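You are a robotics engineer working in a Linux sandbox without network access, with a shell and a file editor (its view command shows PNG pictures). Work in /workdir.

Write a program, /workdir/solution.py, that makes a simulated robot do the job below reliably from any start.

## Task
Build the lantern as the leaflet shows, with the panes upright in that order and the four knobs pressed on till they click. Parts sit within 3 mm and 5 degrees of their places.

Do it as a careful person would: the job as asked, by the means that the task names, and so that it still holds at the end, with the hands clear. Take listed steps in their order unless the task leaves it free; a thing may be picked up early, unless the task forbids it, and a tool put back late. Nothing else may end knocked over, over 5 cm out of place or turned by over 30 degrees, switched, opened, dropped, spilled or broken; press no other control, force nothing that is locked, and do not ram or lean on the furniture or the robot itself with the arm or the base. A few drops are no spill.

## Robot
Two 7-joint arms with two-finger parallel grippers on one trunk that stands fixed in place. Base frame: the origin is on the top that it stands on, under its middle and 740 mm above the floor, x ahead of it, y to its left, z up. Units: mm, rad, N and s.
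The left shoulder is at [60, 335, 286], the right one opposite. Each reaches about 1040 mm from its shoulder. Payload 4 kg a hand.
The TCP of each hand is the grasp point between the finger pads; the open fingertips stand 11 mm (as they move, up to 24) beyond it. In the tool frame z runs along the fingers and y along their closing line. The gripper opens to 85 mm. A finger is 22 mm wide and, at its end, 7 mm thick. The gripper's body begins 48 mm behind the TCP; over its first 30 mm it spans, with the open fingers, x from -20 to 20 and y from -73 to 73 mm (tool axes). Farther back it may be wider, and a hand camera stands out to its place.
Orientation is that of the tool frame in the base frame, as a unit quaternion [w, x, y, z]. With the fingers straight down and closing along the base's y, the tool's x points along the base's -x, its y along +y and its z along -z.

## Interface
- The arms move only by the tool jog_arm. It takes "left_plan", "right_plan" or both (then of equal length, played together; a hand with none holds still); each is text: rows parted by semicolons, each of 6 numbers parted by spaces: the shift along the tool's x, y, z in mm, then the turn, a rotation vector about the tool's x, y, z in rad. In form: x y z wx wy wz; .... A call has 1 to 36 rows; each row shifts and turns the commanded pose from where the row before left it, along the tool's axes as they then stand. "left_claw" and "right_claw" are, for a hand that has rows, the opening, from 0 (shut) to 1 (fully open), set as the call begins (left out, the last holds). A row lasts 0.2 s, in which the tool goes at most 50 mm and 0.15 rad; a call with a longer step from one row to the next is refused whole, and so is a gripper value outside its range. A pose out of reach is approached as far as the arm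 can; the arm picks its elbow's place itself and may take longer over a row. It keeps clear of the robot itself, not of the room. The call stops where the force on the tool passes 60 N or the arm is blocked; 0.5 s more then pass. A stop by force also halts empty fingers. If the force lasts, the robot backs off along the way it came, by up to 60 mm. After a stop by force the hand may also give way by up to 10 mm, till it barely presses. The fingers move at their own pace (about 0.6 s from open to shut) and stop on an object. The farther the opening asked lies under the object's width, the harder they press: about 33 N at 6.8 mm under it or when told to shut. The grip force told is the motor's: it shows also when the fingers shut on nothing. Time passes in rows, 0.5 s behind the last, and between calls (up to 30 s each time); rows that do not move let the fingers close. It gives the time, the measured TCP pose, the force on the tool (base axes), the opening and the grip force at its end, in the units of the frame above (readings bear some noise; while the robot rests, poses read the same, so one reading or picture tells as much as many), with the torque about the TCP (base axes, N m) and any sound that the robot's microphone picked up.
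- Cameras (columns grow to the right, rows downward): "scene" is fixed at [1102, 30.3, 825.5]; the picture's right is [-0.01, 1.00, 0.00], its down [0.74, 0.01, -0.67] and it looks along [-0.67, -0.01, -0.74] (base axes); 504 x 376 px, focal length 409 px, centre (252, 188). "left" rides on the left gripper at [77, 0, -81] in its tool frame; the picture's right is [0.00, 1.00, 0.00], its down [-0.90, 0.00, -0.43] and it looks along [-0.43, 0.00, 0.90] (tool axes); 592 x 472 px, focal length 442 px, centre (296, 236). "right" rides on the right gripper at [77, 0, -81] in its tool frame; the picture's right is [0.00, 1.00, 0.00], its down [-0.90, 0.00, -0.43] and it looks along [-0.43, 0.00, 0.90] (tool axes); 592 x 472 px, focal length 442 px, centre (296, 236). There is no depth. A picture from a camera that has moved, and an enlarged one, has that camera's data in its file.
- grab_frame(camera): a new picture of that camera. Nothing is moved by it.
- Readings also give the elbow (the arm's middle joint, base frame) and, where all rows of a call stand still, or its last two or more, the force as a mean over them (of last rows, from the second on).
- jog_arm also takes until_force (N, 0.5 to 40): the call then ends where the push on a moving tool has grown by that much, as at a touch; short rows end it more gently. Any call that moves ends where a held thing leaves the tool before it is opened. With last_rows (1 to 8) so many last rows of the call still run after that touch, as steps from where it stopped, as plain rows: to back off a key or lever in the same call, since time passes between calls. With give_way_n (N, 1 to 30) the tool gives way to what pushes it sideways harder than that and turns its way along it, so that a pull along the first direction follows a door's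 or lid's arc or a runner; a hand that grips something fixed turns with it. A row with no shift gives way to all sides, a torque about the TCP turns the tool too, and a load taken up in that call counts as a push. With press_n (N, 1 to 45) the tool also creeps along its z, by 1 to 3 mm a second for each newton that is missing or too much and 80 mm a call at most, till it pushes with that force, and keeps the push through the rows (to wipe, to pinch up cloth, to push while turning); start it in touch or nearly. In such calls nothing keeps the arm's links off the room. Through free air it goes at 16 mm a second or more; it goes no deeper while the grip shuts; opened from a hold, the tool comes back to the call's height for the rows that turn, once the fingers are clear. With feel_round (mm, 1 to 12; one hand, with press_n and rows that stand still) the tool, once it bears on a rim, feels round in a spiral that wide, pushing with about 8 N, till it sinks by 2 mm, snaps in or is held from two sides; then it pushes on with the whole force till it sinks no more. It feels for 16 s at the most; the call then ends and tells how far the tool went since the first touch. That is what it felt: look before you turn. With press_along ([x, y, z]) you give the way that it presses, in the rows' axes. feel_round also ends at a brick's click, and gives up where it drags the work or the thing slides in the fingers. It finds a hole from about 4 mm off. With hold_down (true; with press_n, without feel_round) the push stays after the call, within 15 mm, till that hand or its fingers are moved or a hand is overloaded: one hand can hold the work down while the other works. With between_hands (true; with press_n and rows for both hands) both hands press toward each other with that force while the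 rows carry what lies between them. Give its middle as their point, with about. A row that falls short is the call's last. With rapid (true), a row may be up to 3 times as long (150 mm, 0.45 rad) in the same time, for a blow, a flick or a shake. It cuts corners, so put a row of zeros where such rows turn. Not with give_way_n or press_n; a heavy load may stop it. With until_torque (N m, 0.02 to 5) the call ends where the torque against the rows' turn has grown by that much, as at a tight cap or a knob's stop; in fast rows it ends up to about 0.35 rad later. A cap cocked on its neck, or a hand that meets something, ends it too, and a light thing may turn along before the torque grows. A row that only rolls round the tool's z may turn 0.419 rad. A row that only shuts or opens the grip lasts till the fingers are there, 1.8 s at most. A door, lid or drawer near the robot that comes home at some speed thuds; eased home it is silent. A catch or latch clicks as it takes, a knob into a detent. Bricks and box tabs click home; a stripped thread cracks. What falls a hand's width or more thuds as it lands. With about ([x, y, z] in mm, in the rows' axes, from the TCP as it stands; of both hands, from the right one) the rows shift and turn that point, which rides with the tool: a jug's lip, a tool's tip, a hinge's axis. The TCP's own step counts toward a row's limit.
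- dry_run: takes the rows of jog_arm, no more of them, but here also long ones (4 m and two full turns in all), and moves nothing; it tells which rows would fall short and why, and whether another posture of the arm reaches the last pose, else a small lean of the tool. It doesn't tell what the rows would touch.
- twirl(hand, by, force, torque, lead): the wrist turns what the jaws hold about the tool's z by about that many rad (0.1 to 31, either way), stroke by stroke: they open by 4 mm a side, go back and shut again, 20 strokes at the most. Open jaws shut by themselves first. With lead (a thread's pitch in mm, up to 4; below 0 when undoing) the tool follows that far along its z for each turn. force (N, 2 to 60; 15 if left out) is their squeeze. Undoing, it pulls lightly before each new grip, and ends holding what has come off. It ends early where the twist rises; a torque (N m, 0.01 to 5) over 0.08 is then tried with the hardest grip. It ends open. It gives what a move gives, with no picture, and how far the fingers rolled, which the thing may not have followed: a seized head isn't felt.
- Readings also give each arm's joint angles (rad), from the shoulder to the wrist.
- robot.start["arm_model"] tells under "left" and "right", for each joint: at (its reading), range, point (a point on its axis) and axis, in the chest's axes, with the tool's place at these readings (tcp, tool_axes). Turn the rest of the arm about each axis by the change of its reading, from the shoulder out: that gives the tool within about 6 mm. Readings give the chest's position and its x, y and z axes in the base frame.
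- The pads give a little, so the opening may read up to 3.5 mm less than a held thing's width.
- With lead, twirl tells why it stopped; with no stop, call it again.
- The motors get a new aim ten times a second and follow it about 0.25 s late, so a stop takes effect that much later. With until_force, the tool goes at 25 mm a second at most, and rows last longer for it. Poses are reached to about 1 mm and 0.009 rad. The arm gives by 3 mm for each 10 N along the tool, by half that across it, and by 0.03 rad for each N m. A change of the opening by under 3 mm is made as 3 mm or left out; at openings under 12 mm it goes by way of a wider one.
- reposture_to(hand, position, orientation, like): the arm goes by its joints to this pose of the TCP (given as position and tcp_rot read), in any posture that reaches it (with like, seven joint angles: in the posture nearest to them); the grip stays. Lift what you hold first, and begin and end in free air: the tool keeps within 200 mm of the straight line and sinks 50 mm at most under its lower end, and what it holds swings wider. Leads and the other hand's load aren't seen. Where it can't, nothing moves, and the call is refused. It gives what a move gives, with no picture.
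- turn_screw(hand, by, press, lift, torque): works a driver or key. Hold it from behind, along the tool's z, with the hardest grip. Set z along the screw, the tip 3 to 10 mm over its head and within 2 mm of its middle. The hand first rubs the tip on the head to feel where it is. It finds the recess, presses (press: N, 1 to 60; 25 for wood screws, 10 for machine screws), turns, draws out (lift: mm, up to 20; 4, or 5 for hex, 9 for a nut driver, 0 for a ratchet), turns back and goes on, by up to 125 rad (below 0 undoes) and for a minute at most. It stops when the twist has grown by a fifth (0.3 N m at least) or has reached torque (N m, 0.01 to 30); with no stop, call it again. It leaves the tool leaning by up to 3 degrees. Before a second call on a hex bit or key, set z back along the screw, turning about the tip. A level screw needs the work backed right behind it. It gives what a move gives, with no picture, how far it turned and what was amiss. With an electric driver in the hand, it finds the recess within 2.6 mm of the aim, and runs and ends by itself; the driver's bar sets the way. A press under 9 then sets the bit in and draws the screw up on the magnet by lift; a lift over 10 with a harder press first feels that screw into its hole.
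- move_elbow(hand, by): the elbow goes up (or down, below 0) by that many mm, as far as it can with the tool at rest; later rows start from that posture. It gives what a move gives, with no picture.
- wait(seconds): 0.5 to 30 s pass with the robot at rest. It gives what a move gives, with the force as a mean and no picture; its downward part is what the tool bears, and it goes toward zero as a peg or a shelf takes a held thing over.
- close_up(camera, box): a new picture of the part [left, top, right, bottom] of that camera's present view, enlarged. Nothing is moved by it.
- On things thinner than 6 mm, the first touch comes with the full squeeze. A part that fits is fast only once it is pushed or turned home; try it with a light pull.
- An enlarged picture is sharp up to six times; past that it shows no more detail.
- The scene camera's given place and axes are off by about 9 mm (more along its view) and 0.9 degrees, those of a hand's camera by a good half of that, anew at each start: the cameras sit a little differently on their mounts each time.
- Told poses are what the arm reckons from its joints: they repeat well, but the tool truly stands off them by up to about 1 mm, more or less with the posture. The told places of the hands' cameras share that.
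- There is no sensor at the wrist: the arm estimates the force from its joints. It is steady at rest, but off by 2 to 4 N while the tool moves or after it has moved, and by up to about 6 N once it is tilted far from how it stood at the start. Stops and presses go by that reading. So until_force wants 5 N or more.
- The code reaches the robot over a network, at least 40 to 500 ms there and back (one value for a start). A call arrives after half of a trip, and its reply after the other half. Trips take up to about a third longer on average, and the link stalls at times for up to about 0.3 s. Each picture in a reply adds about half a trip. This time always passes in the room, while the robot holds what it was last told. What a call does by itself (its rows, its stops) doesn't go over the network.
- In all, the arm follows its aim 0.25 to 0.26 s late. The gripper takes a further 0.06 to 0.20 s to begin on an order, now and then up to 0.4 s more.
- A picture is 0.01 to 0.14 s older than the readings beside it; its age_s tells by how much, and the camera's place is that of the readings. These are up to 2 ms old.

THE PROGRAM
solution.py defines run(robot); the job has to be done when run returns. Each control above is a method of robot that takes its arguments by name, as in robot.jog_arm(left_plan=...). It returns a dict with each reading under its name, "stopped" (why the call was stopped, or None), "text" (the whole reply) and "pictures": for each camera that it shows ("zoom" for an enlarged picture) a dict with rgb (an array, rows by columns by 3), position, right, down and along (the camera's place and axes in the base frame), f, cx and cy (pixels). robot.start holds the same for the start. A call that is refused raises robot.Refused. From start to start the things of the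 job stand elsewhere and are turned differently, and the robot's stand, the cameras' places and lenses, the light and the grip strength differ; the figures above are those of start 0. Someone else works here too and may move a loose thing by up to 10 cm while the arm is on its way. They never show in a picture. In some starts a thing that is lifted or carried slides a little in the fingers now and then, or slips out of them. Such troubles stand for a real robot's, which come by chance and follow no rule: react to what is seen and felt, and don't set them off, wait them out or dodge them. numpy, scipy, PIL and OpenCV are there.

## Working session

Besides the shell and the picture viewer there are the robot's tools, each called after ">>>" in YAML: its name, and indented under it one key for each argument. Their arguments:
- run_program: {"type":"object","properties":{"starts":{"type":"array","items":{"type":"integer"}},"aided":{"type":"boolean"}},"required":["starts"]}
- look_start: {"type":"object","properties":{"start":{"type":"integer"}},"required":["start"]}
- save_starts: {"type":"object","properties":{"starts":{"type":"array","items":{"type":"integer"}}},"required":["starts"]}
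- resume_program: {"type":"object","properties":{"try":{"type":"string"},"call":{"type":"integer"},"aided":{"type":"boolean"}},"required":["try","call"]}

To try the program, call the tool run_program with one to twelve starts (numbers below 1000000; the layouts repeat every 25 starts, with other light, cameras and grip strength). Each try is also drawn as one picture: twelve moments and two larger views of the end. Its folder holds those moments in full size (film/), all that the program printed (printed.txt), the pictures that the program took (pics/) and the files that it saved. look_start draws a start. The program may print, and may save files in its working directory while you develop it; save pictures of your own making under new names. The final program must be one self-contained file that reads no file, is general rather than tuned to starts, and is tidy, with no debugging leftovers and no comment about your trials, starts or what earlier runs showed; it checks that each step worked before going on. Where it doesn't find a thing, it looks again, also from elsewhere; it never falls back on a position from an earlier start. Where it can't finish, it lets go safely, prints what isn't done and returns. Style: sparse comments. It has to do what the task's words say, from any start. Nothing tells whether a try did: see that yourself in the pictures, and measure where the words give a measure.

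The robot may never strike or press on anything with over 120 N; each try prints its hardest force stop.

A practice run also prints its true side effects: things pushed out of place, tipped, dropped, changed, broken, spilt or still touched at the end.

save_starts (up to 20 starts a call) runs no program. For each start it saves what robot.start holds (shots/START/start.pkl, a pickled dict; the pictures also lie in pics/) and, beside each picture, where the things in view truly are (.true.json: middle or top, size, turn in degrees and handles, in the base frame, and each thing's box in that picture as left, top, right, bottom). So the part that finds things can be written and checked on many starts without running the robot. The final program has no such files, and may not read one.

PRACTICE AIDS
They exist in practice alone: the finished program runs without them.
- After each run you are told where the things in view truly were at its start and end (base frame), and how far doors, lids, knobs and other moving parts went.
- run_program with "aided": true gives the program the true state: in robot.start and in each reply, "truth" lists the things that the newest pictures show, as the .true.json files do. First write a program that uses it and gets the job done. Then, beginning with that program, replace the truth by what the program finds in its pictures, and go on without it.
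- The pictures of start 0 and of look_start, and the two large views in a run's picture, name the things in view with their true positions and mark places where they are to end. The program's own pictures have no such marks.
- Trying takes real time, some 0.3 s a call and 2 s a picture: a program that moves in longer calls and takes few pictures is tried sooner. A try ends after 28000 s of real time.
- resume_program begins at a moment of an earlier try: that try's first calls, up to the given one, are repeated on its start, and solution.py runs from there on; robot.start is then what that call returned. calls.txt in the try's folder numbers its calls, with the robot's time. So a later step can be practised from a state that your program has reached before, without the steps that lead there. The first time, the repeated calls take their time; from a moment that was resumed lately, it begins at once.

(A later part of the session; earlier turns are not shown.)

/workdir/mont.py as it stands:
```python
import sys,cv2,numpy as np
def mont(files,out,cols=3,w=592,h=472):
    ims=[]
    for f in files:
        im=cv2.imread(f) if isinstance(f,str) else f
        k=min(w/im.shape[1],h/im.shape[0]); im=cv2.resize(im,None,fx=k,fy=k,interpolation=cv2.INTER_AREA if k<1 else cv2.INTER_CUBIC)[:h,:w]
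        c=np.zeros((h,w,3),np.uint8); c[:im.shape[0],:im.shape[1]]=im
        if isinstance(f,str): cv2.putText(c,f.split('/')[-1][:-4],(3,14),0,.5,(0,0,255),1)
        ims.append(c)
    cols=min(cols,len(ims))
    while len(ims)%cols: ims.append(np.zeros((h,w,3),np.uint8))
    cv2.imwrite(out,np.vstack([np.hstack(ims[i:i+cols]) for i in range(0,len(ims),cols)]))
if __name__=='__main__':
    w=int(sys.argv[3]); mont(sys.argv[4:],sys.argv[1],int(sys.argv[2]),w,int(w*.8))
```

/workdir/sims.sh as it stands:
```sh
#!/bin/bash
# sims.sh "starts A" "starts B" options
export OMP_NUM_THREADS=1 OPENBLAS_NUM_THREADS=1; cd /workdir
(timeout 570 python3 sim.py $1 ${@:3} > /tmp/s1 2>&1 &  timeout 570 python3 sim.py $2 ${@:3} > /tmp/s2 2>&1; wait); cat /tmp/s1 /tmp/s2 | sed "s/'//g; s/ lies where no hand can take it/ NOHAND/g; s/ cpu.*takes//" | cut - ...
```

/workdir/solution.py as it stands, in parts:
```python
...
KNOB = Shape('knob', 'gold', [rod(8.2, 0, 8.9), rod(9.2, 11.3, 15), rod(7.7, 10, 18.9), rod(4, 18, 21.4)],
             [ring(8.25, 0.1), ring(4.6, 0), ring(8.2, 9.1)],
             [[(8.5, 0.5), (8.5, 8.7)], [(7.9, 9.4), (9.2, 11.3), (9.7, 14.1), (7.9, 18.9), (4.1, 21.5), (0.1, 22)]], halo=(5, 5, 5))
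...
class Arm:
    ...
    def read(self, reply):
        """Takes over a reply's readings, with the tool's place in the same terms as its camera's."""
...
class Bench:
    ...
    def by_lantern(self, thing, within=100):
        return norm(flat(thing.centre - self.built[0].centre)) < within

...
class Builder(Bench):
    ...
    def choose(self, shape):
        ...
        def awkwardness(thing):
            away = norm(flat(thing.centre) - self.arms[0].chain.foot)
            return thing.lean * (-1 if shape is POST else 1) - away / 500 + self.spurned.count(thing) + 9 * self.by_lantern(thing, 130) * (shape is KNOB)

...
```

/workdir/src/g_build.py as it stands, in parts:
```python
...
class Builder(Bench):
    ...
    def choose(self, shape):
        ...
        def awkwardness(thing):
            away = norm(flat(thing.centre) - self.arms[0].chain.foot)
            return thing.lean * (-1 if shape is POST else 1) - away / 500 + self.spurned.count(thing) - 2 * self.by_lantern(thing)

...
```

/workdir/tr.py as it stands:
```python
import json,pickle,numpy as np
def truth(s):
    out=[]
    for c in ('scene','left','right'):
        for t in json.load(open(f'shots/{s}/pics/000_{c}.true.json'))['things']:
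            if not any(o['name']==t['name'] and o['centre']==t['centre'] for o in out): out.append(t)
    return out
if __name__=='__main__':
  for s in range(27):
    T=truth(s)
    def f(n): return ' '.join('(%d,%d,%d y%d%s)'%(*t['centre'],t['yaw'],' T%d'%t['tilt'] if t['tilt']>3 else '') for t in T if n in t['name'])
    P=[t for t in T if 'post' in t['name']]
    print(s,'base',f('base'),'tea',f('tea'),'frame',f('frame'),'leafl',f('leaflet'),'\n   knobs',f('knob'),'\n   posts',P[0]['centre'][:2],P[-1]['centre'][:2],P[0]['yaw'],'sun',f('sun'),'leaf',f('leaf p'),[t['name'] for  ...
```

```bash
cd /workdir; cat src/e_bench.py
```

```text
# ---------------------------------------------------------------- finding things

def look_alikes(shape):
    """The poses, in its own frame, for which a part is easily mistaken."""
    core = Z * shape.inside[:, 2].mean()
    if shape is POST:
        turns = [q.R @ turn(X * flip) for q in QUARTERS for flip in (0, np.pi)]
    elif shape is KNOB:
        turns = [swing(Z, np.array(axis)) for axis in itertools.product((0, 1, -1), repeat=3) if any(axis)]
    elif shape.name == 'lantern':
        turns = [q.R for q in QUARTERS]
    elif shape in PANES:
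        turns = [tilted(angle).R for angle in (0, 90, 180, 270)]
    else:
        turns = [np.eye(3)] + [turn(X * np.pi)] * (shape is TEALIGHT)
    poses = [Pose(core - R @ core, R) for R in turns]
    return (poses + [Pose(Z * by) for by in (-17, -9, 9, 17) if shape is POST]
            + [poses[1].shifted((x, 0, z)) for x, z in 12 * CORNERS if shape in PANES])


def headroom(thing, others):
    """How far the thing floats over what could bear it, or below 0 how far it is sunk in; a tenon doesn't count."""
    hull = thing.shape.hull
    return gaps(thing.pose @ hull[hull[:, 2] >= 0], others).min()


def likeliest(guesses, views, others):
    """Fits each guess to the views, the better ones again. Gives the best and the share of its edges that match."""
    def improve(guess, scale):
        twists, reach = (loose(2, 220 / guess.shape.radius), 5) if guess.shape in STEPS else (level(5, 2, 1), 12)
        share = fit([guess], views, twists * scale, reach * scale, others)
        unborne = np.clip(abs(headroom(guess, others)) - 3, 0, 8)
        grooves = grooved(guess, views, others) if guess.shape is POST else 0
        motif = upright_motif(guess, views, others) if guess.shape in MARKS else 0
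        return share + 0.5 * filled(guess, views, others) + grooves + 0.3 * motif - 0.03 * unborne, share, guess

    if not guesses:
        return None, 0.0
    for scale, keep in ((1, 8), (0.7, 4), (0.45, 2), (0.3, 1)):
        results = sorted((improve(guess, scale) for guess in guesses), key=lambda result: -result[0])[:keep]
        guesses = [guess for _, _, guess in results]
    return guesses[0], results[0][1]


def identify(guess, proposals, views, others):
    """As likeliest, but it goes on with fresh proposals, and poses like the best one, till the match is good."""
    shape = guess.shape
    best, share = likeliest([guess] + proposals(2), views, others)
    for count in (0, 0, 6, 0, 6, 0):
        changes = look_alikes(shape) + [Pose(shape.centre).twisted(twist) @ Pose(-shape.centre)
                                        for twist in rng.normal(0, 6, (4 * count, 6)) / np.repeat([1, 0.6 * shape.radius], 3)]
        rivals = [Thing(shape, best.pose @ change) for change in changes]
        rivals += [Thing(shape, Pose(best.centre - shape.centre))] * (shape in (KNOB, TEALIGHT))
        for rival in rivals * (shape in (KNOB, TEALIGHT)):
            rival.pose = rival.pose.shifted(-Z * np.clip(headroom(rival, others), -10, 10))
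        before = share
        best, share = likeliest([best] + rivals + (proposals(count) if count else []), views, others)
        hopeless = share < 0.5 and filled(best, views, others) < 0.3
        if hopeless or shape not in STEPS or (0.72 if shape in PANES + [FRAME] else 0.57) < share < before + 0.04:
            break
    return best, share


class Bench:
    """What is known of the table, and the looking that keeps it true."""

    def __init__(self, robot):
        self.arms = [Arm(robot, 'right'), Arm(robot, 'left')]
        self.scene = Camera(robot, 'scene')
        self.things, self.built, self.boards, self.easel = [], [], [], []  # the easel is the leaflet and its stand
        self.picture, self.views = None, []  # of the whole table, and of the thing last inspected
        self.unknown = 280.0  # how high things may stand that have not been found yet
        self.berths = {arm: self.berth(arm) for arm in self.arms}

    def trunk(self):
        return [rod(47, 0, 340, *arm.chain.foot[:2]) for arm in self.arms] + [rod(55, 0, 120), rod(36, 0, 700)]

    def others(self, *things):
        return solids_of([t for t in self.things if t not in things])

    def obstacles(self, *things):
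        idle = [s for arm in self.arms if arm is not self.arm for s in arm.solids()]
        roof = [box((0, -700, -1), (1200, 700, self.unknown))]
        return self.others(self.arm.load, *things) + self.trunk() + idle + roof

    def overview(self, points=None, border=15.0):
        view = self.scene.shoot(points, border)
        view.blockers = [s for arm in self.arms for s in arm.solids()]
        return view

    def home(self, arm, reach=450, angle=0.5):
        return arm.chain.from_polar([reach, angle * np.sign(arm.chain.foot[1]), 400, 0, 0, 0])

    def berth(self, arm):
        """Where the arm waits: at home, or farther aside if it would hide much from the scene camera there."""
        poses = self.home(arm), self.home(arm, 330, 1.35)
        shown = [self.scene.sight.without(arm.solids(pose)).layer('open').mean() for pose in poses]
        return poses[int(shown[1] > 1.12 * shown[0])]

    def rise(self, arm):
        high = arm.chain.from_polar(arm.chain.raised(arm.chain.polar(arm.tool), 400))
        arm.retreat(Z, -arm.tool.z)
        arm.glide(high, 40, 0)

    def unfold(self):
        for arm in self.arms:
            self.rise(arm)
        for arm in self.arms[::-1]:
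            arm.reposture(self.home(arm))

    def straighten(self, tolerance):
        """Where the joints have wandered from the plain posture, goes home and takes that again. Tells whether it did."""
        arm = self.arm
        if abs(arm.joints - arm.chain.sketch(arm.tool)[2])[:6].max() < tolerance:
            return False
        if not arm.travel(self.home(arm), self.obstacles()):
            self.rise(arm)
        arm.reposture(self.home(arm))
        return True

    def travel(self, goal, width=None):
        def arrives():
            return self.arm.travel(goal, self.obstacles(), width)

        return arrives() or (self.straighten(0.6) and arrives())

    def go(self, goal, width=None):
        if not self.travel(goal, width):
            raise Trouble(f'the {self.arm.name} arm found no free way')

    def use(self, arm):
        if arm is not self.arm:
            self.go(self.berths[self.arm])
            self.arm = arm
        if not arm.calibrated:
            self.calibrate()

    def turn_to(self, point):
        """Takes the right arm, unless the point is far from it and much nearer to the left one."""
        right, left = (norm(flat(point) - arm.chain.foot) for arm in self.arms)
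        self.use(self.arms[int(right > max(left, 700) + 90)])

    def vantage(self, point, distance, spin=0, lean=0, aside=0.0):
        """The tool's pose from which its camera sees the point, a little aside of the picture's middle."""
        R = turn(Z * bearing(point - self.arm.chain.foot)) @ turn(Y * lean * DEG) @ turn(Z * spin * DEG) @ HAND_DOWN
        return Pose(point - R @ (LENS @ (distance * unit(np.array([aside, -0.12, 1])))), R)

    def can_stand(self, tool):
        solids = self.obstacles()
        return clearance(self.arm.bulk(FULL_OPEN), tool, solids) > 25 and self.arm.chain.reaches(tool, solids)

    def view_from(self, tools, points=None, border=25.0):
        """A picture from the first of the tool's poses that the arm can take, in a list; else an empty list."""
        for tool in itertools.islice(filter(self.can_stand, tools), 5):
            if self.travel(tool, None if self.arm.load else FULL_OPEN):
                return [self.arm.look(points, border).without(self.arm.load.solids if self.arm.load else [])]
        return []

    def views_of(self, thing, count, border=25.0):
        """Pictures of the thing from different sides, with as little as possible in the way."""
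        arm, views, centre = self.arm, [], thing.centre
        points = thing.pose @ thing.shape.inside[:30]
        near = [s for s in self.others(thing) + self.trunk() if s.distance(centre[None])[0] < 150]
        hand = finger_solids(arm.width) + Thing(arm.load.shape, arm.grip).solids if arm.load else finger_solids(FULL_OPEN)
        distance = 130 + 1.7 * (thing.shape.radius + border)
        choices = []
        for farther, *angles in itertools.product((1, 1.25, 1.6), (0, -50, 50, -100, 100, 180), (0, -20, 20, -40), (0, -0.36, 0.36)):
            tool = self.vantage(centre, distance * farther, *angles)
            sight = arm.sight(tool)
            covered = hidden(points, sight.pose.p, near + [s.at(tool) for s in hand]).mean()
            edge_on = max(0, 1 - np.linalg.svd(np.cross(points - points.mean(0), unit(centre - sight.pose.p)))[1][1] / 50)
            unseen = covered + edge_on - sight.shows(thing.corners, 15).mean()
            choices.append((3 * farther + 6 * unseen + 0.3 * arm.chain.effort(tool), tool))

        def cost(choice):
            own, tool = choice
            alike = sum(max(0, 1 - between(tool @ LENS.p - centre, v.pose.p - centre) / (38 * DEG)) for v in views)
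            return own + 6 * alike + twist_between(tool, arm.aim) + norm(tool.p - arm.aim.p) / 1000

        for _ in range(count):
            views += self.view_from([tool for _, tool in sorted(choices, key=cost)], thing.corners, border)
        return views

    def rests(self, shape):
        """The ways in which a loose part may lie on the mat, a board or the lantern."""
        floors = [0, 9, 16, DECK] + [DECK + BODY + FRAME_THICK] * (len(self.built) > 5)
        turns = [turn(X * lean * DEG) for lean in ((0, 0, 0, 45) if shape is FRAME else (0, 0, 45, 90, 90, 140))]
        turns += [turn(X * lean * DEG) @ tilted(90).R for lean in (0, 45) if shape in PANES]
        return [Pose(Z * (floor - (shape.hull @ R[2]).min()), R) for R in turns for floor in floors]

    def vacant(self, points, *things):
        return (gaps(points + Z * 0.1, self.others(*things, *self.boards) + self.trunk(), 5) > 1) & (points[:, 0] > -60)

    def could_lie(self, shape, points, *things):
        """Whether a thing not yet accounted for could have its middle at these points."""
        propped = gaps(points, self.others(*things), shape.radius) < np.minimum(shape.radius, points[:, 2] - 1)
        return self.vacant(points, *things) & (propped | (points[:, 2] < 30) | (shape not in STEPS))

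    def by_lantern(self, thing, within=100):
        return norm(flat(thing.centre - self.built[0].centre)) < within

    def by_easel(self, thing):
        return any(solid.distance(thing.centre[None])[0] < 45 for solid in solids_of(self.easel))

    def is_real(self, fitted, share, guess):
        """Whether a thing that was fitted to the last views in place of a guess, with this share of its edges, is there."""
        shape, views, others = fitted.shape, self.views, self.others(guess)
        if share < {BASE: 0.51, KNOB: 0.51, TEALIGHT: 0.56 if self.by_easel(fitted) else 0.45}.get(shape, 0.42):
            return False
        if shape in STEPS and self.vacant(fitted.pose @ shape.inside + Z * 2, guess).mean() < 0.4:
            return False
        if shape in (KNOB, TEALIGHT):
            shown, whole = (sum(len(visible([fitted], view, solids)) for view in views) for solids in (others, []))
            printed = fitted.centre[2] > 19 and gaps(fitted.centre[None], solids_of(self.easel[:1]))[0] < 12
            if printed or shown < 0.4 * whole:
                return False
        # Glare can bleach a thing; then its edges have to speak for it, or the scene camera.
        return (filled(fitted, views, others) > (0.15 if share > 0.68 else 0.35) or (share > 0.72 and shape.colour == 'brown')
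                or (share > 0.62 and filled(fitted, [self.overview(fitted.corners)], others) > 0.6))

    def inspect(self, thing, ways=None, border=25.0, again=True):
        """Looks closely where the thing is thought to be and settles its pose. Tells whether it is there."""
        def allowed(points):
            return (norm(points - core, axis=1) < border + 0.5 * shape.radius) & self.could_lie(shape, points, thing)

        def proposals(keep):
            return propose(shape, views, ways or self.rests(shape), allowed, keep, 0 if ways else 1.5)

        shape, core, others = thing.shape, thing.pose @ thing.shape.inside.mean(0), self.others(thing)
        count = 1 if not self.arm.calibrated else 3 if shape in (KNOB, POST) or thing.lean > 30 * DEG else 2
        self.views = views = self.views_of(thing, count, border)
        if not views:
            return False
        if self.arm.calibrated:
            best, share = identify(Thing(shape, thing.pose), proposals, views, others)
        else:
            (best,), share = max((locate([t], views[0], others) for t in [thing] + proposals(2)), key=lambda result: result[1])
        cut_off = norm(best.centre - thing.centre) > 12 and not all(view.shows(best.corners).all() for view in views)
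        if again and cut_off and not ways and filled(best, views, others) > 0.3:
            thing.pose = best.pose
            return self.inspect(thing, ways, border, False)
        if not self.is_real(best, share, thing):
            return False
        if shape in (TEALIGHT, KNOB) and best.lean < 7 * DEG:
            displace([best], Pose(best.centre, swing(best.pose.z, Z)) @ Pose(-best.centre))
        if shape in PANES:
            best.pose = best.pose.shifted(-Z * np.clip(headroom(best, solids_of(self.boards)), -2, 0) * (best.lean > 30 * DEG))
            best.pose = best.pose @ UPENDED if best.lean > 165 * DEG else best.pose
        thing.pose = best.pose if self.arm.calibrated else standing(flat(best.pose.p), bearing(best.pose.x))
        return True

    def glance(self, point):
        return self.view_from(self.vantage(point, far, 0, lean) for far in (480, 580, 400) for lean in (0, -20, -40))

    def glances(self, near):
        """Fresh pictures, first round the given places and then of the whole table."""
        for point in near:
            yield self.views_of(Thing(KNOB, Pose(flat(point) + Z * 16)), 2, 160)
        yield [self.overview()]
        foot = self.arm.chain.foot
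        points = [foot + reach * heading(-angle * DEG * np.sign(foot[1]))
                  for reach, angle in ((200, 0), (200, 70), (450, 55), (450, 25), (450, -5), (750, 5), (750, 25), (750, 45))]
        points += [stand.pose @ np.array([x, 165, 0]) for stand in self.easel[1:] for x in (-200, 0, 200)]
        for point in sorted(points, key=lambda point: min((norm(point - place) for place in near), default=0)):
            yield self.glance(point)

    def sightings(self, shape, views, keep, ways=None):
        """Where the views suggest a thing of this shape that is not accounted for yet."""
        def allowed(points):
            by_the_work = not (ways and self.built) or norm(flat(points - self.built[0].centre), axis=1) < 500
            return self.could_lie(shape, points) & (inset(points, table) > -30) & by_the_work

        table = table_outline([self.scene.sight] + views)
        floors = [t for t in self.things if t.shape.colour in ('board', 'brown') and t.shape.colour != shape.colour]
        known = [s.grown(2) for s in self.others(*floors) + self.trunk()]
        known += [s.grown(18) for s in solids_of(self.easel[1:]) if shape is not KNOB]
        return propose(shape, [v.without(known, None if ways else table) for v in views], ways or self.rests(shape), allowed, keep)

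    def find(self, shape, views=(), near=(), ways=None):
        """Finds a thing of this shape that is not accounted for yet."""
        def merit(thing, pictures):
            best, share = likeliest(copies([thing]), pictures, self.others())
            return share + 0.5 * filled(best, pictures, self.others())

        def unchecked(thing):
            return sum(norm(thing.centre - point) < 25 for point in checked) < 2

        def candidates():
            """The likely ones of each picture at once, the doubtful ones last."""
            doubtful = {}
            for pictures in itertools.chain([list(views)], self.glances(near)):
                things = filter(unchecked, self.sightings(shape, pictures, 2 if ways else 7, ways))
                marks = {thing: 1 if ways else merit(thing, pictures) for thing in things}
                for thing in sorted(marks, key=marks.get, reverse=True)[:2]:
                    if marks[thing] > 0.68:
                        yield thing
                    else:
                        doubtful[thing] = marks[thing]
            yield from itertools.islice(filter(unchecked, sorted(doubtful, key=doubtful.get, reverse=True)), 8)

        checked = []
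        for candidate in candidates():
            checked.append(candidate.centre)
            if self.inspect(candidate, ways, 40):
                self.things.append(candidate)
                return candidate
        raise Trouble(f'no {shape.name} was found')

    def relocate(self):
        """Finds the lantern again after it was moved."""
        base, unknown = self.built[0], self.unknown
        shape = assembly('lantern', 'brown', copies(self.built, base.pose.inv()))
        top = shape.corners[:, 2].max()
        if self.arm.tool.p[2] < top + 20:
            self.glance(base.centre)
        self.things, self.unknown = [t for t in self.things if t not in self.built], max(unknown, top)
        try:
            found = self.find(shape, [self.overview(base.corners, 150)], [base.centre], [Pose()])
            self.things.remove(found)
            pose = min((found.pose @ quarter for quarter in QUARTERS), key=lambda pose: twist_between(pose, base.pose))
            displace(self.built, pose @ base.pose.inv())
        finally:
            self.things += self.built
            self.unknown = unknown

    def calibrate(self):
        """Measures the hand camera's mount on the lantern."""
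        arm, base = self.arm, self.built[0]
        corners = np.vstack([t.corners for t in self.built])
        middle, close = flat(base.centre) + Z * corners[:, 2].mean(), 235 + corners[:, 2].max()
        views = []
        for spin, aside, farther in ((0, -0.36, 120), (0, 0.36, 120), (110, 0, 0), (40, -0.2, 0), (-40, 0.2, 0), (-110, 0, 0)):
            ways = itertools.product((0, -15, -30, -45), (0, 50, 100, 150))
            views += self.view_from((self.vantage(middle, close + farther + more, spin, lean, aside) for lean, more in ways), corners)
        for _ in range(2):
            misses = calibrate(arm.camera, self.built, views, self.others(*self.built))
        if misses is None or len(misses) < 5 or misses.max() > (1.4 if self.built[1:] else 0.9):
            arm.camera.mount = Pose()
            for other in self.arms:
                if other.calibrated:
                    self.use(other)
            self.relocate()
            raise Trouble(f'the {arm.name} camera could not be measured')
        arm.calibrated = True

    def add_rack(self, shape, picture):
        rack = self.find(shape, [picture], ways=[Pose()])
        rack.shape = POST_BOARD if shape is POST_RACK else PANE_BOARD
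        self.boards.append(rack)
        return rack.pose

    def add_leaflet(self, views, elsewhere=()):
        """Finds the leaflet on its stand, which faces the work."""
        self.things, self.easel = [t for t in self.things if t not in self.easel], []
        for pictures in itertools.chain([views], elsewhere):
            guesses = [likeliest([t], pictures, [])[0] for t in self.sightings(LEAFLET, pictures, 8, [LEAFLET_REST])
                       if flat(self.built[0].centre - t.centre) @ t.pose.z > 0 and filled(t, pictures) > 0.42]
            leaflet = max(guesses, key=lambda t: likeness(LEAFLET, t.pose, pictures) + filled(t, pictures), default=None)
            if leaflet and likeness(LEAFLET, leaflet.pose, pictures) > 0.55:
                self.easel = [leaflet, Thing(STAND, leaflet.pose @ LEAFLET_REST.inv())]
                self.things += self.easel
                return leaflet
        raise Trouble('no leaflet was found')

    def survey(self):
        self.travel(self.berths[self.arm])
        self.things, self.built, self.boards, self.easel, self.unknown = [], [], [], [], 280.0
        self.picture = picture = self.overview()
        base = self.find(BASE, [picture], ways=[Pose()])
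        self.built.append(base)
        orient(picture, base)
        leaflet = self.add_leaflet([picture], self.glances([]))
        above = self.glance(leaflet.centre)
        self.add_leaflet([picture] + above)
        self.unknown = 125.0
        self.calibrate()
        orient(picture, base)
        self.add_leaflet([picture] + above)

        pose = self.add_rack(PANE_RACK, picture)
        orders = [[Thing(shape, pose @ slot) for shape, slot in zip(PANES, slots)] for slots in itertools.permutations(SLOTS)]
        self.things += max(orders, key=lambda panes: sum(filled(t, self.views) for t in panes))
        self.things += self.sightings(FRAME, self.views + [picture], 1)
        pose = self.add_rack(POST_RACK, picture)
        self.things += [Thing(POST, pose @ hole) for hole in HOLES]
        align(picture, self.things, 4, 0.2)
        self.things += self.sightings(TEALIGHT, self.views + [picture], 1)
        self.things += self.sightings(KNOB, self.views, 4)
        self.unknown = 0.0
```

```bash
cd /workdir; cat sim.py; cat dev_pocket.txt; cat dev_log.py; cat build.py; nproc
```

```text
# kinematic offline simulation with perfect vision:  sim.py starts... [drop=P] [seed=N] [v]
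from core import *
from tr import truth
import time,core
G=core.__dict__
opt=dict(a.split('=') for a in sys.argv[1:] if '=' in a); VERB='v' in sys.argv
class Kin(FakeRobot):
    def __init__(s,start):
        super().__init__(start); s.t=0; s.A={}
        for n in ('left','right'):
            c=Chain(s.start['arm_model'][n],Pose(s.start['chest position'],np.array(s.start['chest axes']).T)); q=np.array(s.start[n+'_joint angles'])
            w,x,y,z=s.start[n+'_tcp_rot']
            s.A[n]=dict(c=c,q=q,aim=Pose(s.start[n+'_position'],Rotation.from_quat([x,y,z,w]).as_matrix()),w=85,f=0)
            s.start['pictures'][n].update(s.pic(n))
        s.held=0
    def pic(s,n):
        if n=='scene': return s.start['pictures'][n]
        P=s.A[n]['aim']@LENS; return dict(s.start['pictures'][n],position=P.p,right=P.x,down=P.y,along=P.z)
    def reply(s,text=''):
        r=dict(stopped=None,text=text,t=s.t)
        for n,a in s.A.items():
            x,y,z,w=Rotation.from_matrix(a['aim'].R).as_quat()
            r.update({n+'_tcp_rot':[w,x,y,z],n+'_position':a['aim'].p,n+'_width':a['w'],n+'_finger_force':a['f'],n+'_joint angles':a['q']})
        return r
    def play(s,k):
        n='left' if 'left_plan' in k else 'right'; a=s.A[n]; aim,q,ok=a['aim'],a['q'],True
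        for row in k[n+'_plan'].split(';'):
            v=np.array(row.split(),float); aim=aim@Pose(v[:3],turn(v[3:])); q2=a['c'].solve(q,aim)
            if q2 is None: ok=False
            else: q=q2
        return n,a,aim,q,ok
    def dry_run(s,**k): s.t+=.3; return s.reply('' if s.play(k)[4] else 'fall short')
    def jog_arm(s,**k):
        n,a,aim,q,ok=s.play(k); a.update(aim=aim,q=q); s.t+=.8+.2*k[n+'_plan'].count(';')
        for row in k[n+'_plan'].split(';'):
            v=np.array(row.split(),float); assert norm(v[:3])<=50 and norm(v[3:])<=.15,v
        if not ok: log('SHORT',a['c'].polar(aim),q); a['aim']=a['c'].forward(q)[0]
        if n+'_claw' in k: w=k[n+'_claw']*85; a['w']=max(w,s.held); a['f']=30*(w<s.held); s.held*=w<s.held
        return s.reply()
    def reposture_to(s,hand,position,orientation,like):
        w,x,y,z=orientation; s.A[hand].update(aim=Pose(position,Rotation.from_quat([x,y,z,w]).as_matrix()),q=np.array(like)); s.t+=7; return s.reply()
    def grab_frame(s,camera): return dict(pictures={camera:s.pic(camera)})
    def close_up(s,camera,box): return dict(pictures={'zoom':s.pic(camera)})
EV=[]
def log(*a):
    EV.append(a[0])
    if VERB: print('   ',*a,flush=True)
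def rest(shape,xy,R,others):
    t=Thing(shape,Pose(flat((*xy[:2],0))-flat(R@shape.centre)+Z*200,R))
    for _ in range(60): t.pose=t.pose.shifted(-Z*gaps(t.pose@shape.hull,others,300).min())
    return t
def layout(s,r):
    T=truth(s); g=lambda n:[t for t in T if t['name'].endswith(n)]; P=lambda t,z=0:standing(flat(t['centre'])+Z*z,t['yaw']*DEG)
    base=Thing(BASE,P(g('base')[0])); posts=[Thing(POST,P(t,16)) for t in g('post')]
    pb=Thing(POST_BOARD,Pose(flat(np.mean([p.pose.p for p in posts],0)),posts[0].pose.R)@Pose(-Y*75))
    panes=[Thing(p,P(g(p.name)[0],9)) for p in PANES]
    qb=Thing(PANE_BOARD,Pose(flat(np.mean([p.pose.p for p in panes],0)),panes[0].pose.R)@Pose(X*75))
    L=P(g('leaflet')[0]) if g('leaflet') else pb.pose@Pose((225,263,0))
    W=[base,Thing(LEAFLET,L@Pose(-Y*93)@LEAFLET_REST),qb,pb,Thing(FRAME,P(g('frame')[0],9))]+posts+panes
    W.append(Thing(STAND,L@Pose(-Y*93)))
    K=g('knob')
    while len(K)<4: K.append(dict(centre=pb.pose@(-80+50*len(K),-90,0),tilt=0))
    for sh,ts in ((TEALIGHT,g('tealight')),(KNOB,K)):
        for t in ts: W.append(rest(sh,t['centre'],turn(Z*r.uniform(0,7))@turn(Y*t['tilt']*DEG),pb.solids))
    return W
def settle(b,part,lean_only=False):
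    sh=part.shape; lean=part.lean/DEG
    if sh in (TEALIGHT,KNOB):
        new=(0 if lean<55 else 136) if sh is TEALIGHT else (0 if lean<25 else 86 if lean<120 else 150)
        part.pose=rest(sh,part.centre,turn(Z*bearing(part.pose.z))@turn(Y*new*DEG),solids_of(b.boards)).pose
def drop(b,part,r):
    sh=part.shape
    for _ in range(500):
        xy=part.centre+r.uniform()*(b.built[0].centre-part.centre)+r.normal(0,60,3); yaw=turn(Z*r.uniform(0,7))
        R=yaw@{TEALIGHT:tilted(r.choice([0,136])),KNOB:tilted(r.choice([0,86,86,150])),POST:tilted(90)@QUARTERS[r.integers(4)],FRAME:Pose()}.get(sh,tilted(90)@QUARTERS[1]).R
        t=rest(sh,xy,R,b.others(part))
        low=(t.pose@sh.hull)[:,2].min()
        if low<17 and gaps(flat(t.centre)[None]+Z*low,b.others(part))[0]<2 and gaps(t.pose@sh.hull+Z*5,b.trunk()).min()>1 and t.centre[0]>30 and b.things[1].pose.local(t.centre)[2]>0: part.pose=t.pose; return
def simulate(s,seed,pdrop):
    r=np.random.default_rng(seed*100+s); R=Kin(s); b=Builder(R); del EV[:]; b.plans=[]; b.r=r; b.pdrop=pdrop
    b.picture=b.scene.sight.without([x for a in b.arms for x in a.solids()])
    b.unfold(); b.things=layout(s,r); b.built=b.things[:1]; b.boards=b.things[2:4]; b.easel=[t for t in b.things if t.shape in (LEAFLET,STAND)]
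    t0=time.time()
    try:
        if not b.glance(b.things[1].centre): log('NOGLANCE')
        b.unknown=0; b.calibrate(); b.build(); b.leave(); res='ok'
    except Trouble as e: res='FAIL at %d: %s'%(len(b.built),e)
    from collections import Counter
    print(s,res,'t%.0f cpu%.0f maxplan%.1f'%(R.t,time.time()-t0,max(b.plans)),'takes',len(b.plans),dict(Counter(e for e in EV if e not in('plan','put') and not e.startswith('drop'))),flush=True)
    return b
G['grooved']=lambda *a:0; G['filled']=lambda *a,**k:.8; G['fit']=lambda *a,**k:.8; G['align']=lambda *a,**k:True; G['calibrate']=lambda c,t,v,o:np.zeros(len(v))
def inspect(b,thing,ways=None,border=25):
    n=3 if thing.shape in (KNOB,POST) else 2; b.views=v=b.views_of(thing,n,border)
    if len(v)<n: log('FEWVIEWS',desc(thing),len(v))
    return True
Bench.inspect=inspect
def wrapm(c,n,f):
    o=getattr(c,n); setattr(c,n,lambda *a,**k:f(o,*a,**k))
def close_on(o,a,width,gently): a.robot.held=0; a.set_width(width+6); a.robot.held=width; a.set_width(0)
wrapm(Arm,'close_on',close_on)
def plan(o,p,*a):
    t=time.time()
    try: r=o(p,*a)
    finally: B[0].plans.append(time.time()-t)
    if r: log('plan',desc(a[0]),r.arm.name,'tilt',round(between(r.grasp.hand.z,-Z)/DEG),r.grasp.exact,r.grasp.hand.p,r.opening,'cost %.1f'%r.cost,[round(c) for c,_ in p.staging],'%.1fs'%(time.time()-t))
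    if a[0].shape in SLENDER and a[0].lean>.5 and not p.staging: log('NOSTAGE')
    return r
def drag(o,b,p):
    for a in b.arms: a.dragged=0*X
    was=b.built[0].pose; o(b,p); p.pose=rest(p.shape,p.centre+b.arm.dragged,p.pose.R,solids_of(b.boards)).pose
    log('drag' if b.arm.dragged.any() else 'shove' if apart(was,b.built[0].pose)>3 else 'NODRAG',b.arm.dragged,desc(p),desc(b.built[0]))
wrapm(Builder,'make_room',drag)
Bench.relocate=lambda b:None
wrapm(Builder,'plan',plan); B=[None]
wrapm(Builder,'__init__',lambda o,b,r:(o(b,r),B.__setitem__(0,b))[0])
def put(o,b,p):
    if not hasattr(p,'was') and setattr(p,'was',1) is None and b.r.uniform()<b.pdrop:
        b.arm.release(85); b.go(b.home(b.arm)); drop(b,p,b.r); raise Trouble('drop '+p.shape.name.split()[-1])
    r=o(b,p); log('put',bool(r),desc(p),b.arm.chain.polar(b.arm.tool))
    if not r: settle(b,p)
    return r
wrapm(Builder,'put',put)
def lower(b,part,target,depth): b.arm.glide(b.arm.tool.shifted(target.p-part.pose.p-Z*SLACK*(not depth)))
Builder.lower=lower
def jog(o,a,poses,width=None,**k):
    if k.get('until_force')==6 and a.width>70: poses=[p for p in poses if gaps(p@finger_points(85.),solids_of(B[0].boards)).min()>-.5] or poses[:1]
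    if k.get('press_n')==6: a.dragged=poses[-1].p-a.aim.p
    r=o(a,poses,width,**k); a.clicks+=k.get('press_n',0)>20
    return 'touch' if a.width==0 and k.get('until_force')==7 else r
wrapm(Arm,'jog',jog)
wrapm(Trouble,'__init__',lambda o,e,m:(o(e,m),log(m.replace('the ','').replace('does not sit in its place','stop')))[0])
wrapm(Bench,'straighten',lambda o,b,t:(lambda q,r:(r and log('str%.1f'%t,q),r)[1])(b.arm.joints,o(b,t)))
wrapm(Arm,'travel',lambda o,a,g,*x,**k:o(a,g,*x,**k) or log('noway',a.name,a.chain.polar(a.aim),a.chain.polar(g)))
if __name__=='__main__':
    for s in [int(a) for a in sys.argv[1:] if a.isdigit()]: simulate(s,int(opt.get('seed',0)),float(opt.get('drop',0)))
PATIENCE = 2000.0
_build = Builder.build
def build(b):
    base = b.built[0]; F = standing(flat(base.centre), bearing(b.easel[0].pose.x))
    foot = F.local(b.easel[0].pose.p)[1]; edge = F.local(base.corners)[:, 1].max()
    r = np.random.default_rng(int(abs(base.centre[0]) * 100))
    spots = [F @ np.array([r.uniform(-55, 45), min((foot + edge) / 2, edge + r.uniform(14, 30)), 0]) for _ in range(20)]
    spots = [s for s in spots if distances(s[None] + Z * 5, b.others())[0] > 16][:1]
    note('POCKET', foot, edge, [(s, F.local(s)) for s in spots])
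    keep = LEANS[KNOB]
    b.free_spots = lambda part: spots; b.goals = lambda part, grasp: []; b.seats = lambda shape: []; LEANS[KNOB] = {85: 5}
    def lay():
        part = b.arm.load
        if not part: part = b.choose(KNOB); b.take(part)
        b.put(part)
    try: b.persist(lay, 4)
    except Trouble: pass
    del b.free_spots, b.goals, b.seats; LEANS[KNOB] = keep
    note('POCKET DONE')
    _build(b)
Builder.build = build
import pickle, time
np.set_printoptions(suppress=True, linewidth=200, precision=2)
_views = []
_LOG = open('log.txt', 'w')
_state = {'truth': None, 'calls': 0, 't': 0}
def note(*a):
    print('[c%d t%.0f v%d]' % (_state['calls'], _state['t'], len(_views) - 1), *a, file=_LOG, flush=True)
def _keep(view, extra=None):
    P = view.told
    pic = dict(position=P.p, right=P.x, down=P.y, along=P.z, f=view.f, cx=view.middle[0] + .5, cy=view.middle[1] + .5)
    pickle.dump(dict(pic=pic, png=cv2.imencode('.png', view.raw)[1], cam=view.camera.name, mount=(view.camera.mount.p, view.camera.mount.R), truth=_state['truth'], extra=extra,
                     blockers=[(s.kind, s.pose.p, s.pose.R, s.half) for s in view.blockers]), open('view%03d.pkl' % len(_views), 'wb'))
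    view.number = len(_views)
    _views.append(0)
def desc(t): return 'None' if t is None else '%s c%s yaw%.1f lean%.1f/%.0f'%(t.shape.name,t.centre.round(1),bearing(t.pose.x)/DEG,t.lean/DEG,bearing(t.pose.z)/DEG)
def hook(owner, name, after):
    f = owner[name] if isinstance(owner, dict) else getattr(owner, name)
    def g(*a, **k):
        r = f(*a, **k); after(r, *a, **k); return r
    owner.__setitem__(name, g) if isinstance(owner, dict) else setattr(owner, name, g)
def _world():
    b = _state['bench']
    return dict(things=[(t.shape.name, t.pose.p, t.pose.R, t in b.built, t is b.arm.load) for t in b.things], tool=(b.arm.tool.p, b.arm.tool.R), width=b.arm.width, call=_state['calls'])
hook(View, '__init__', lambda r, v, p, c: setattr(v, 'raw', np.asarray(p['rgb'])))
hook(Bench, '__init__', lambda r, b, *a: _state.update(bench=b))
hook(Arm, 'look', lambda v, *a, **k: _keep(v, _world()))
hook(Bench, 'overview', lambda v, *a, **k: _keep(v, _world()))
hook(globals(), 'likeliest', lambda r, g, v, o: g and g[0].shape is not LEAFLET and note('  likeliest', len(g), desc(r[0]), round(r[1], 2), r[0] and round(filled(r[0], v, o), 2)))
hook(globals(), 'calibrate', lambda r, c, t, *a: note('  calibrate', r, c.mount.p, rotvec(c.mount.R) / DEG, desc(t[0])))
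hook(globals(), 'align', lambda r, v, *a: r or note('  align failed'))
hook(Bench, 'add_leaflet', lambda r, b, v, *a: note('leaflet', len(v), desc(r)))
hook(Bench, 'straighten', lambda r, b, t: r and note('STRAIGHTENED', t))
hook(Bench, 'inspect', lambda r, b, t, *a, **k: note('inspect', r, desc(t)))
hook(Bench, 'sightings', lambda r, *a, **k: note('sightings', [desc(t) for t in r[:4]]))
hook(Arm, 'travel', lambda r, a, g, *x, **k: r or note('  no way to', a.chain.polar(g)))
hook(Trouble, '__init__', lambda r, e, *a: note('TROUBLE', *a))
class Spy:
    def __init__(s, robot): s.r = robot; s.start = robot.start; s.Refused = robot.Refused
    def __getattr__(s, n):
        def call(**k):
            _state['calls'] += 1
            r = getattr(s.r, n)(**k)
            _state['t'] = r.get('t', _state['t'])
            if r.get('truth'): _state['truth'] = r['truth']
            odd = [l for l in r['text'].split('\n') if not l.startswith(('t:', 'left_', 'right_', 'chest', 'left joints', 'right joints', 'taken', 'every row', 'stops so far')) and 'of its own' not in l]
            if odd or r['stopped']: note('   ', n, str(r['stopped']).replace('the force on the tool changed by as much as was asked; the commanded pose now lies on the row\'s line, as far along as the tool got', 'touch'), [o[:230] for o in odd if str(r['stopped']) not in o])
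            return r
        return call
import sys,glob,base64,zlib
src=''.join(open(f).read() for f in sorted(glob.glob('src/*.py')))
args=sys.argv[1:]
if args[:1]==['dev']:
    state=args[1:]; args=['dev_log.py','dev_run.py']
    src+='\n\nimport base64, zlib\nRESUME = '+('zlib.decompress(base64.b64decode(%r))'%base64.b64encode(zlib.compress(open(state[0],'rb').read())) if state else 'None')+'\n'
for f in args: src+='\n\n'+open(f).read()
open('solution.py','w').write(src)
compile(src,'solution.py','exec')
2
```

```bash
cd /workdir; cat dev_run.py; cat core.py | head -30; ./sims.sh "9" "22"
```

```text
def _off(part, t):
    d = t.inv() @ part.pose
    return d.p, rotvec(d.R) / DEG
hook(Builder, 'plan', lambda r, b, p: r and note('plan', p.shape.name, r.arm.name, 'tilt', round(between(r.grasp.hand.z, -Z) / DEG), r.grasp.exact, r.grasp.hand.p, r.opening, r.arm.chain.polar(r.pose @ r.grasp.hand), 'cost', round(r.cost), [round(c) for c, _ in b.staging], 'cpu', round(time.process_time())))
hook(Builder, 'take', lambda r, b, p: note('took', desc(p), 'width', b.arm.width, b.arm.reply[b.arm.name + '_finger_force']))
hook(Builder, 'gauge', lambda r, b, v: note('  gauge', len(v), round(r, 2), (b.arm.grip @ b.grasp.hand) @ (Z * 12) - Z * 12, rotvec((b.arm.grip @ b.grasp.hand).R) / DEG))
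_line_up = Builder.line_up
def line_up(b, p, t, d, tol):
    note('  off', *_off(p, t), 'drift', b.arm.drifts[-1], len(b.arm.drifts)); return _line_up(b, p, t, d, tol)
Builder.line_up = line_up
hook(Builder, 'watch', lambda r, b, p, g: g and note('  watch', len(r), desc(g[0]), [round(fit(copies(g), [v], level(.01, .01, .01), 1, b.others(*g)), 2) for v in r]))
hook(Builder, 'lower', lambda r, b, p, t, d: note('  lower', r is None, *(_off(p, t) if r is None else [np.array([0, 0, r - d])])))
hook(globals(), 'likeliest_hole', lambda r, m, s: m and note('  hole', r, 'last miss', m[-1], 'sight', s))
hook(Builder, 'press', lambda r, b, *a: note('PRESSED', b.all_clicked()))
hook(Builder, 'put', lambda r, b, p: note('PUT', bool(r), desc(p), *_off(p, min(b.seats(p.shape) or [Pose()], key=lambda s: apart(s, p.pose)))))
hook(Arm, 'jog', lambda r, a, p, w=None, **k: 'press_n' in k and note('  pressed', k['press_n'], a.tool.p, a.reply[a.name + '_wrist_force'], a.width))
hook(Arm, 'travel', lambda r, a, g, *x, **k: r and apart(a.tool, g) > 4 and note('  arrived off', a.tool.p - g.p, twist_between(a.tool, g)))
def _save(r, b, *a):
    S = dict(things=[(t.shape.name, t.pose.p, t.pose.R) for t in b.things], built=[b.things.index(t) for t in b.built], boards=[b.things.index(t) for t in b.boards], arm=b.arms.index(b.arm),
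             arms=[(a.camera.mount.p, a.camera.mount.R, a.calibrated, a.offsets, a.aim.p, a.aim.R, {k: v for k, v in a.reply.items() if k != 'pictures'}) for a in b.arms], scene=(b.scene.mount.p, b.scene.mount.R), picture=b.picture.rgb,
             start=b.arm.robot.start, calls=_state['calls'])
    pickle.dump(S, open('state%04d.pkl' % _state['calls'], 'wb')); note('STATE', len(b.built))
hook(Builder, 'mount', _save); hook(Bench, 'survey', _save)
_run = run
def run(robot):
    robot = Spy(robot)
    if RESUME:
        S = pickle.loads(RESUME); now = robot.start; robot.start = S['start']; _state['calls'] = S['calls']
        def survey(b):
            names = {s.name: s for s in STEPS + PANES + [FRAME, KNOB] + [BASE, LEAFLET, STAND, POST_BOARD, PANE_BOARD]}
            b.things = [Thing(names[n], Pose(p, R)) for n, p, R in S['things']]
            b.built, b.boards, b.arm, b.unknown = [b.things[k] for k in S['built']], [b.things[k] for k in S['boards']], b.arms[S['arm']], 0
            b.easel = [t for t in b.things if t.shape in (LEAFLET, STAND)]
            if len(b.easel) < 2: b.easel.append(Thing(STAND, b.easel[0].pose @ LEAFLET_REST.inv())); b.things.append(b.easel[1])
            for a, (p, R, c, o, ap, aR, reply) in zip(b.arms, S['arms']):
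                if reply is None:
                    a.camera.mount, a.calibrated = Pose(p, R), c; a.read(now); a.aim = a.tool; a.clicks = 0; continue
                a.reply = reply
                a.camera.mount, a.calibrated, a.offsets, a.aim = Pose(p, R), c, o, Pose(ap, aR); a.read(reply); a.clicks = 0
            b.arm.clicks = max(0, sum(t.shape is KNOB for t in b.built) - (reply is not None))
            b.scene.mount = Pose(*S['scene']); b.picture = b.scene.sight.without([]); b.picture.rgb = b.scene.balanced(S['picture']) if S['picture'].dtype == np.uint8 else S['picture']
        Builder.survey, Builder.unfold = survey, lambda b: None
    try: _run(robot)
    except Exception:
        import traceback; note(traceback.format_exc()); print(traceback.format_exc()[-700:])
    note('END cpu', time.process_time())
DROPS = {}
_travel = Arm.travel
def travel(a, goal, solids, *x, **k):
    share = a.load and DROPS.get(a.load.shape.name, []) and DROPS[a.load.shape.name].pop(0)
    if not share: return _travel(a, goal, solids, *x, **k)
    def jog(poses, width=None):
        n = max(1, int(share * len(poses))); Arm.jog(a, poses[:n]); note('TROUBLE TESTDROP', desc(a.load))
        Arm.jog(a, poses[n - 1:n] * 2 + poses[n:n + 2], a.width + 12); raise a.loss()
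    a.jog = jog
    try: return _travel(a, goal, solids, *x, **k)
    finally: del a.jog
Arm.travel = travel
def _follows(ok, a, path, solids):
    q = a.joints
    for pose in path * bool(ok): q = a.chain.solve(q, pose)
    a.foreseen = q
hook(Arm, 'follows', _follows)
def _elbow(r, a, g, *x, **k):
    if r:
        d = norm(a.chain.forward(a.foreseen)[1][3] - a.chain.forward(a.joints)[1][3])
        if d > 30: note('  elbow off', round(d), a.foreseen, a.joints)
hook(Arm, 'travel', _elbow)
_persist = Builder.persist
def persist(b, step, tries):
    def logged():
        try: return step()
        except Trouble: raise
        except Exception:
            import traceback; note('TROUBLE EXC', traceback.format_exc()[-900:].replace(chr(10), ' | ')); raise
    return _persist(b, logged, tries)
Builder.persist = persist
hook(Arm, 'reconcile', lambda r, a, v: len(a.offsets) % 10 or note('  lens', a.name, a.tool.local(v.told.p) - LENS.p, a.bias, a.tool.p - a.told - a.bias))
hook(Bench, 'is_real', lambda r, b, f, sh, g: f.shape in (KNOB, TEALIGHT) and note('  real', bool(r), desc(f), round(sh, 2), [sum(len(visible([f], v, o)) for v in b.views) for o in (b.others(g), [])]))
hook(Arm, 'set_width', lambda r, a, w: 30 < w < 36.5 and not a.load and a.squeeze > 0.5 and note('  gentle', round(w, 1), a.width, a.squeeze, bool(r)))
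hook(Builder, 'make_room', lambda r, b, p: note('MADE ROOM', desc(b.built[0])))
hook(Bench, 'relocate', lambda r, b: note('RELOCATED', desc(b.built[0])))
hook(Builder, 'haul', lambda r, b, h, p, w: note('HAULED', h.shape.name, p.arm.name, w, desc(b.built[0])))
hook(Builder, 'drag', lambda r, b, a, t, w: note('DRAGGED', a.name, t.p, w))
import glob,pickle,sys
for _f in sorted(glob.glob('/workdir/src/*.py')): exec(compile(open(_f).read(),_f,'exec'))
np.set_printoptions(suppress=True,linewidth=200,precision=2)
from mont import mont
class Cam0(Camera):
    def __init__(s,name): s.name=name; s.mount=Pose(); s.casts=[]
def load_view(f,cams):
    d=pickle.load(open(f,'rb')); cam=cams.setdefault(d['cam'],Cam0(d['cam']))
    d['pic']['rgb']=cv2.imdecode(d['png'],1)
    v=View(d['pic'],cam); v.blockers=[Solid(k,Pose(p,R),h) for k,p,R,h in d['blockers']]; v.info=d; v.mount=Pose(*d['mount']); return v
def load_run(n,start=None,which=None):
    run=glob.glob('/workdir/runs/%03d_*%s'%(n,'' if start is None else 'start%d'%start))[0]; cams={}
    V=[load_view(f,cams) for f in (sorted(glob.glob(run+'/view*.pkl')) if which is None else [run+'/view%03d.pkl'%i for i in which])]
    for v in V: v.camera.mount=v.mount
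    return V
def draw(v,things,others=(),k=1,im=None,col=(0,0,255)):
    if im is None: im=cv2.resize(np.uint8(v.rgb*255+.5)[:,:,::-1],None,fx=k,fy=k,interpolation=cv2.INTER_CUBIC)
    if things:
        for u in v.project(visible(things,v,others)[:,:3]): cv2.circle(im,tuple(np.round(((u+.5)*k-.5)*16).astype(int)),12,col,-1,cv2.LINE_AA,4)
    return im
def desc(t): return '%s c%s yaw%.1f lean%.1f'%(t.shape.name,t.centre.round(1),bearing(t.pose.x)/DEG,t.lean/DEG)
def truths(V):
    out=[]
    for v in V:
        for t in v.info['truth'] or []:
            if not any(o['name']==t['name'] and o['centre']==t['centre'] for o in out): out.append(t)
    return out
def cal12(s):
    V=load_run(12,s); T=truths(V); t=[t for t in T if 'base' in t['name']][0]
    b=Thing(BASE,standing(flat(t['centre']),t['yaw']*DEG))
9 ok t688 15 {tealight stop: 1, str1.4: 1}
22 ok t778 17 {tealight stop: 1, knob stop: 2}
```

```bash
cd /workdir; ./sims.sh "4 21 3" "24 7 13" drop=0.3 seed=1
```

```text
4 ok t920 20 {noway: 2, str0.6: 1, blossom pane stop: 2, str1.4: 1, knob stop: 1}
21 ok t1092 23 {post stop: 2, str1.4: 3, leaf pane stop: 1, knob stop: 1}
3 ok t1102 24 {tealight stop: 2, noway: 3, str0.6: 2, post stop: 1, sun pane stop: 1, left arm found no free way: 1, leaf pane stop: 1, str1.4: 1}
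24 ok t1245 27 {noway: 2, str0.6: 2, sun pane stop: 1, str1.4: 1, knob stop: 7}
7 ok t998 21 {post stop: 2, str1.4: 1}
13 ok t1029 22 {post stop: 1, noway: 3, str0.6: 2, sun pane stop: 1, shove: 1, leaf pane NOHAND: 1, leaf pane stop: 1}
```

```bash
cd /workdir; cp -r src src_bak16; python3 build.py dev && cat dev_pocket.txt >> solution.py && python3 - <<'E'
s=open('solution.py').read()
a='- 2 * self.by_lantern(thing)'
assert s.count(a)==1
s=s.replace(a,'+ 9 * self.by_lantern(thing, 130) * (shape is KNOB)')
open('solution.py','w').write(s)
compile(s,'s','exec')
E
```

```text
(no output)
```

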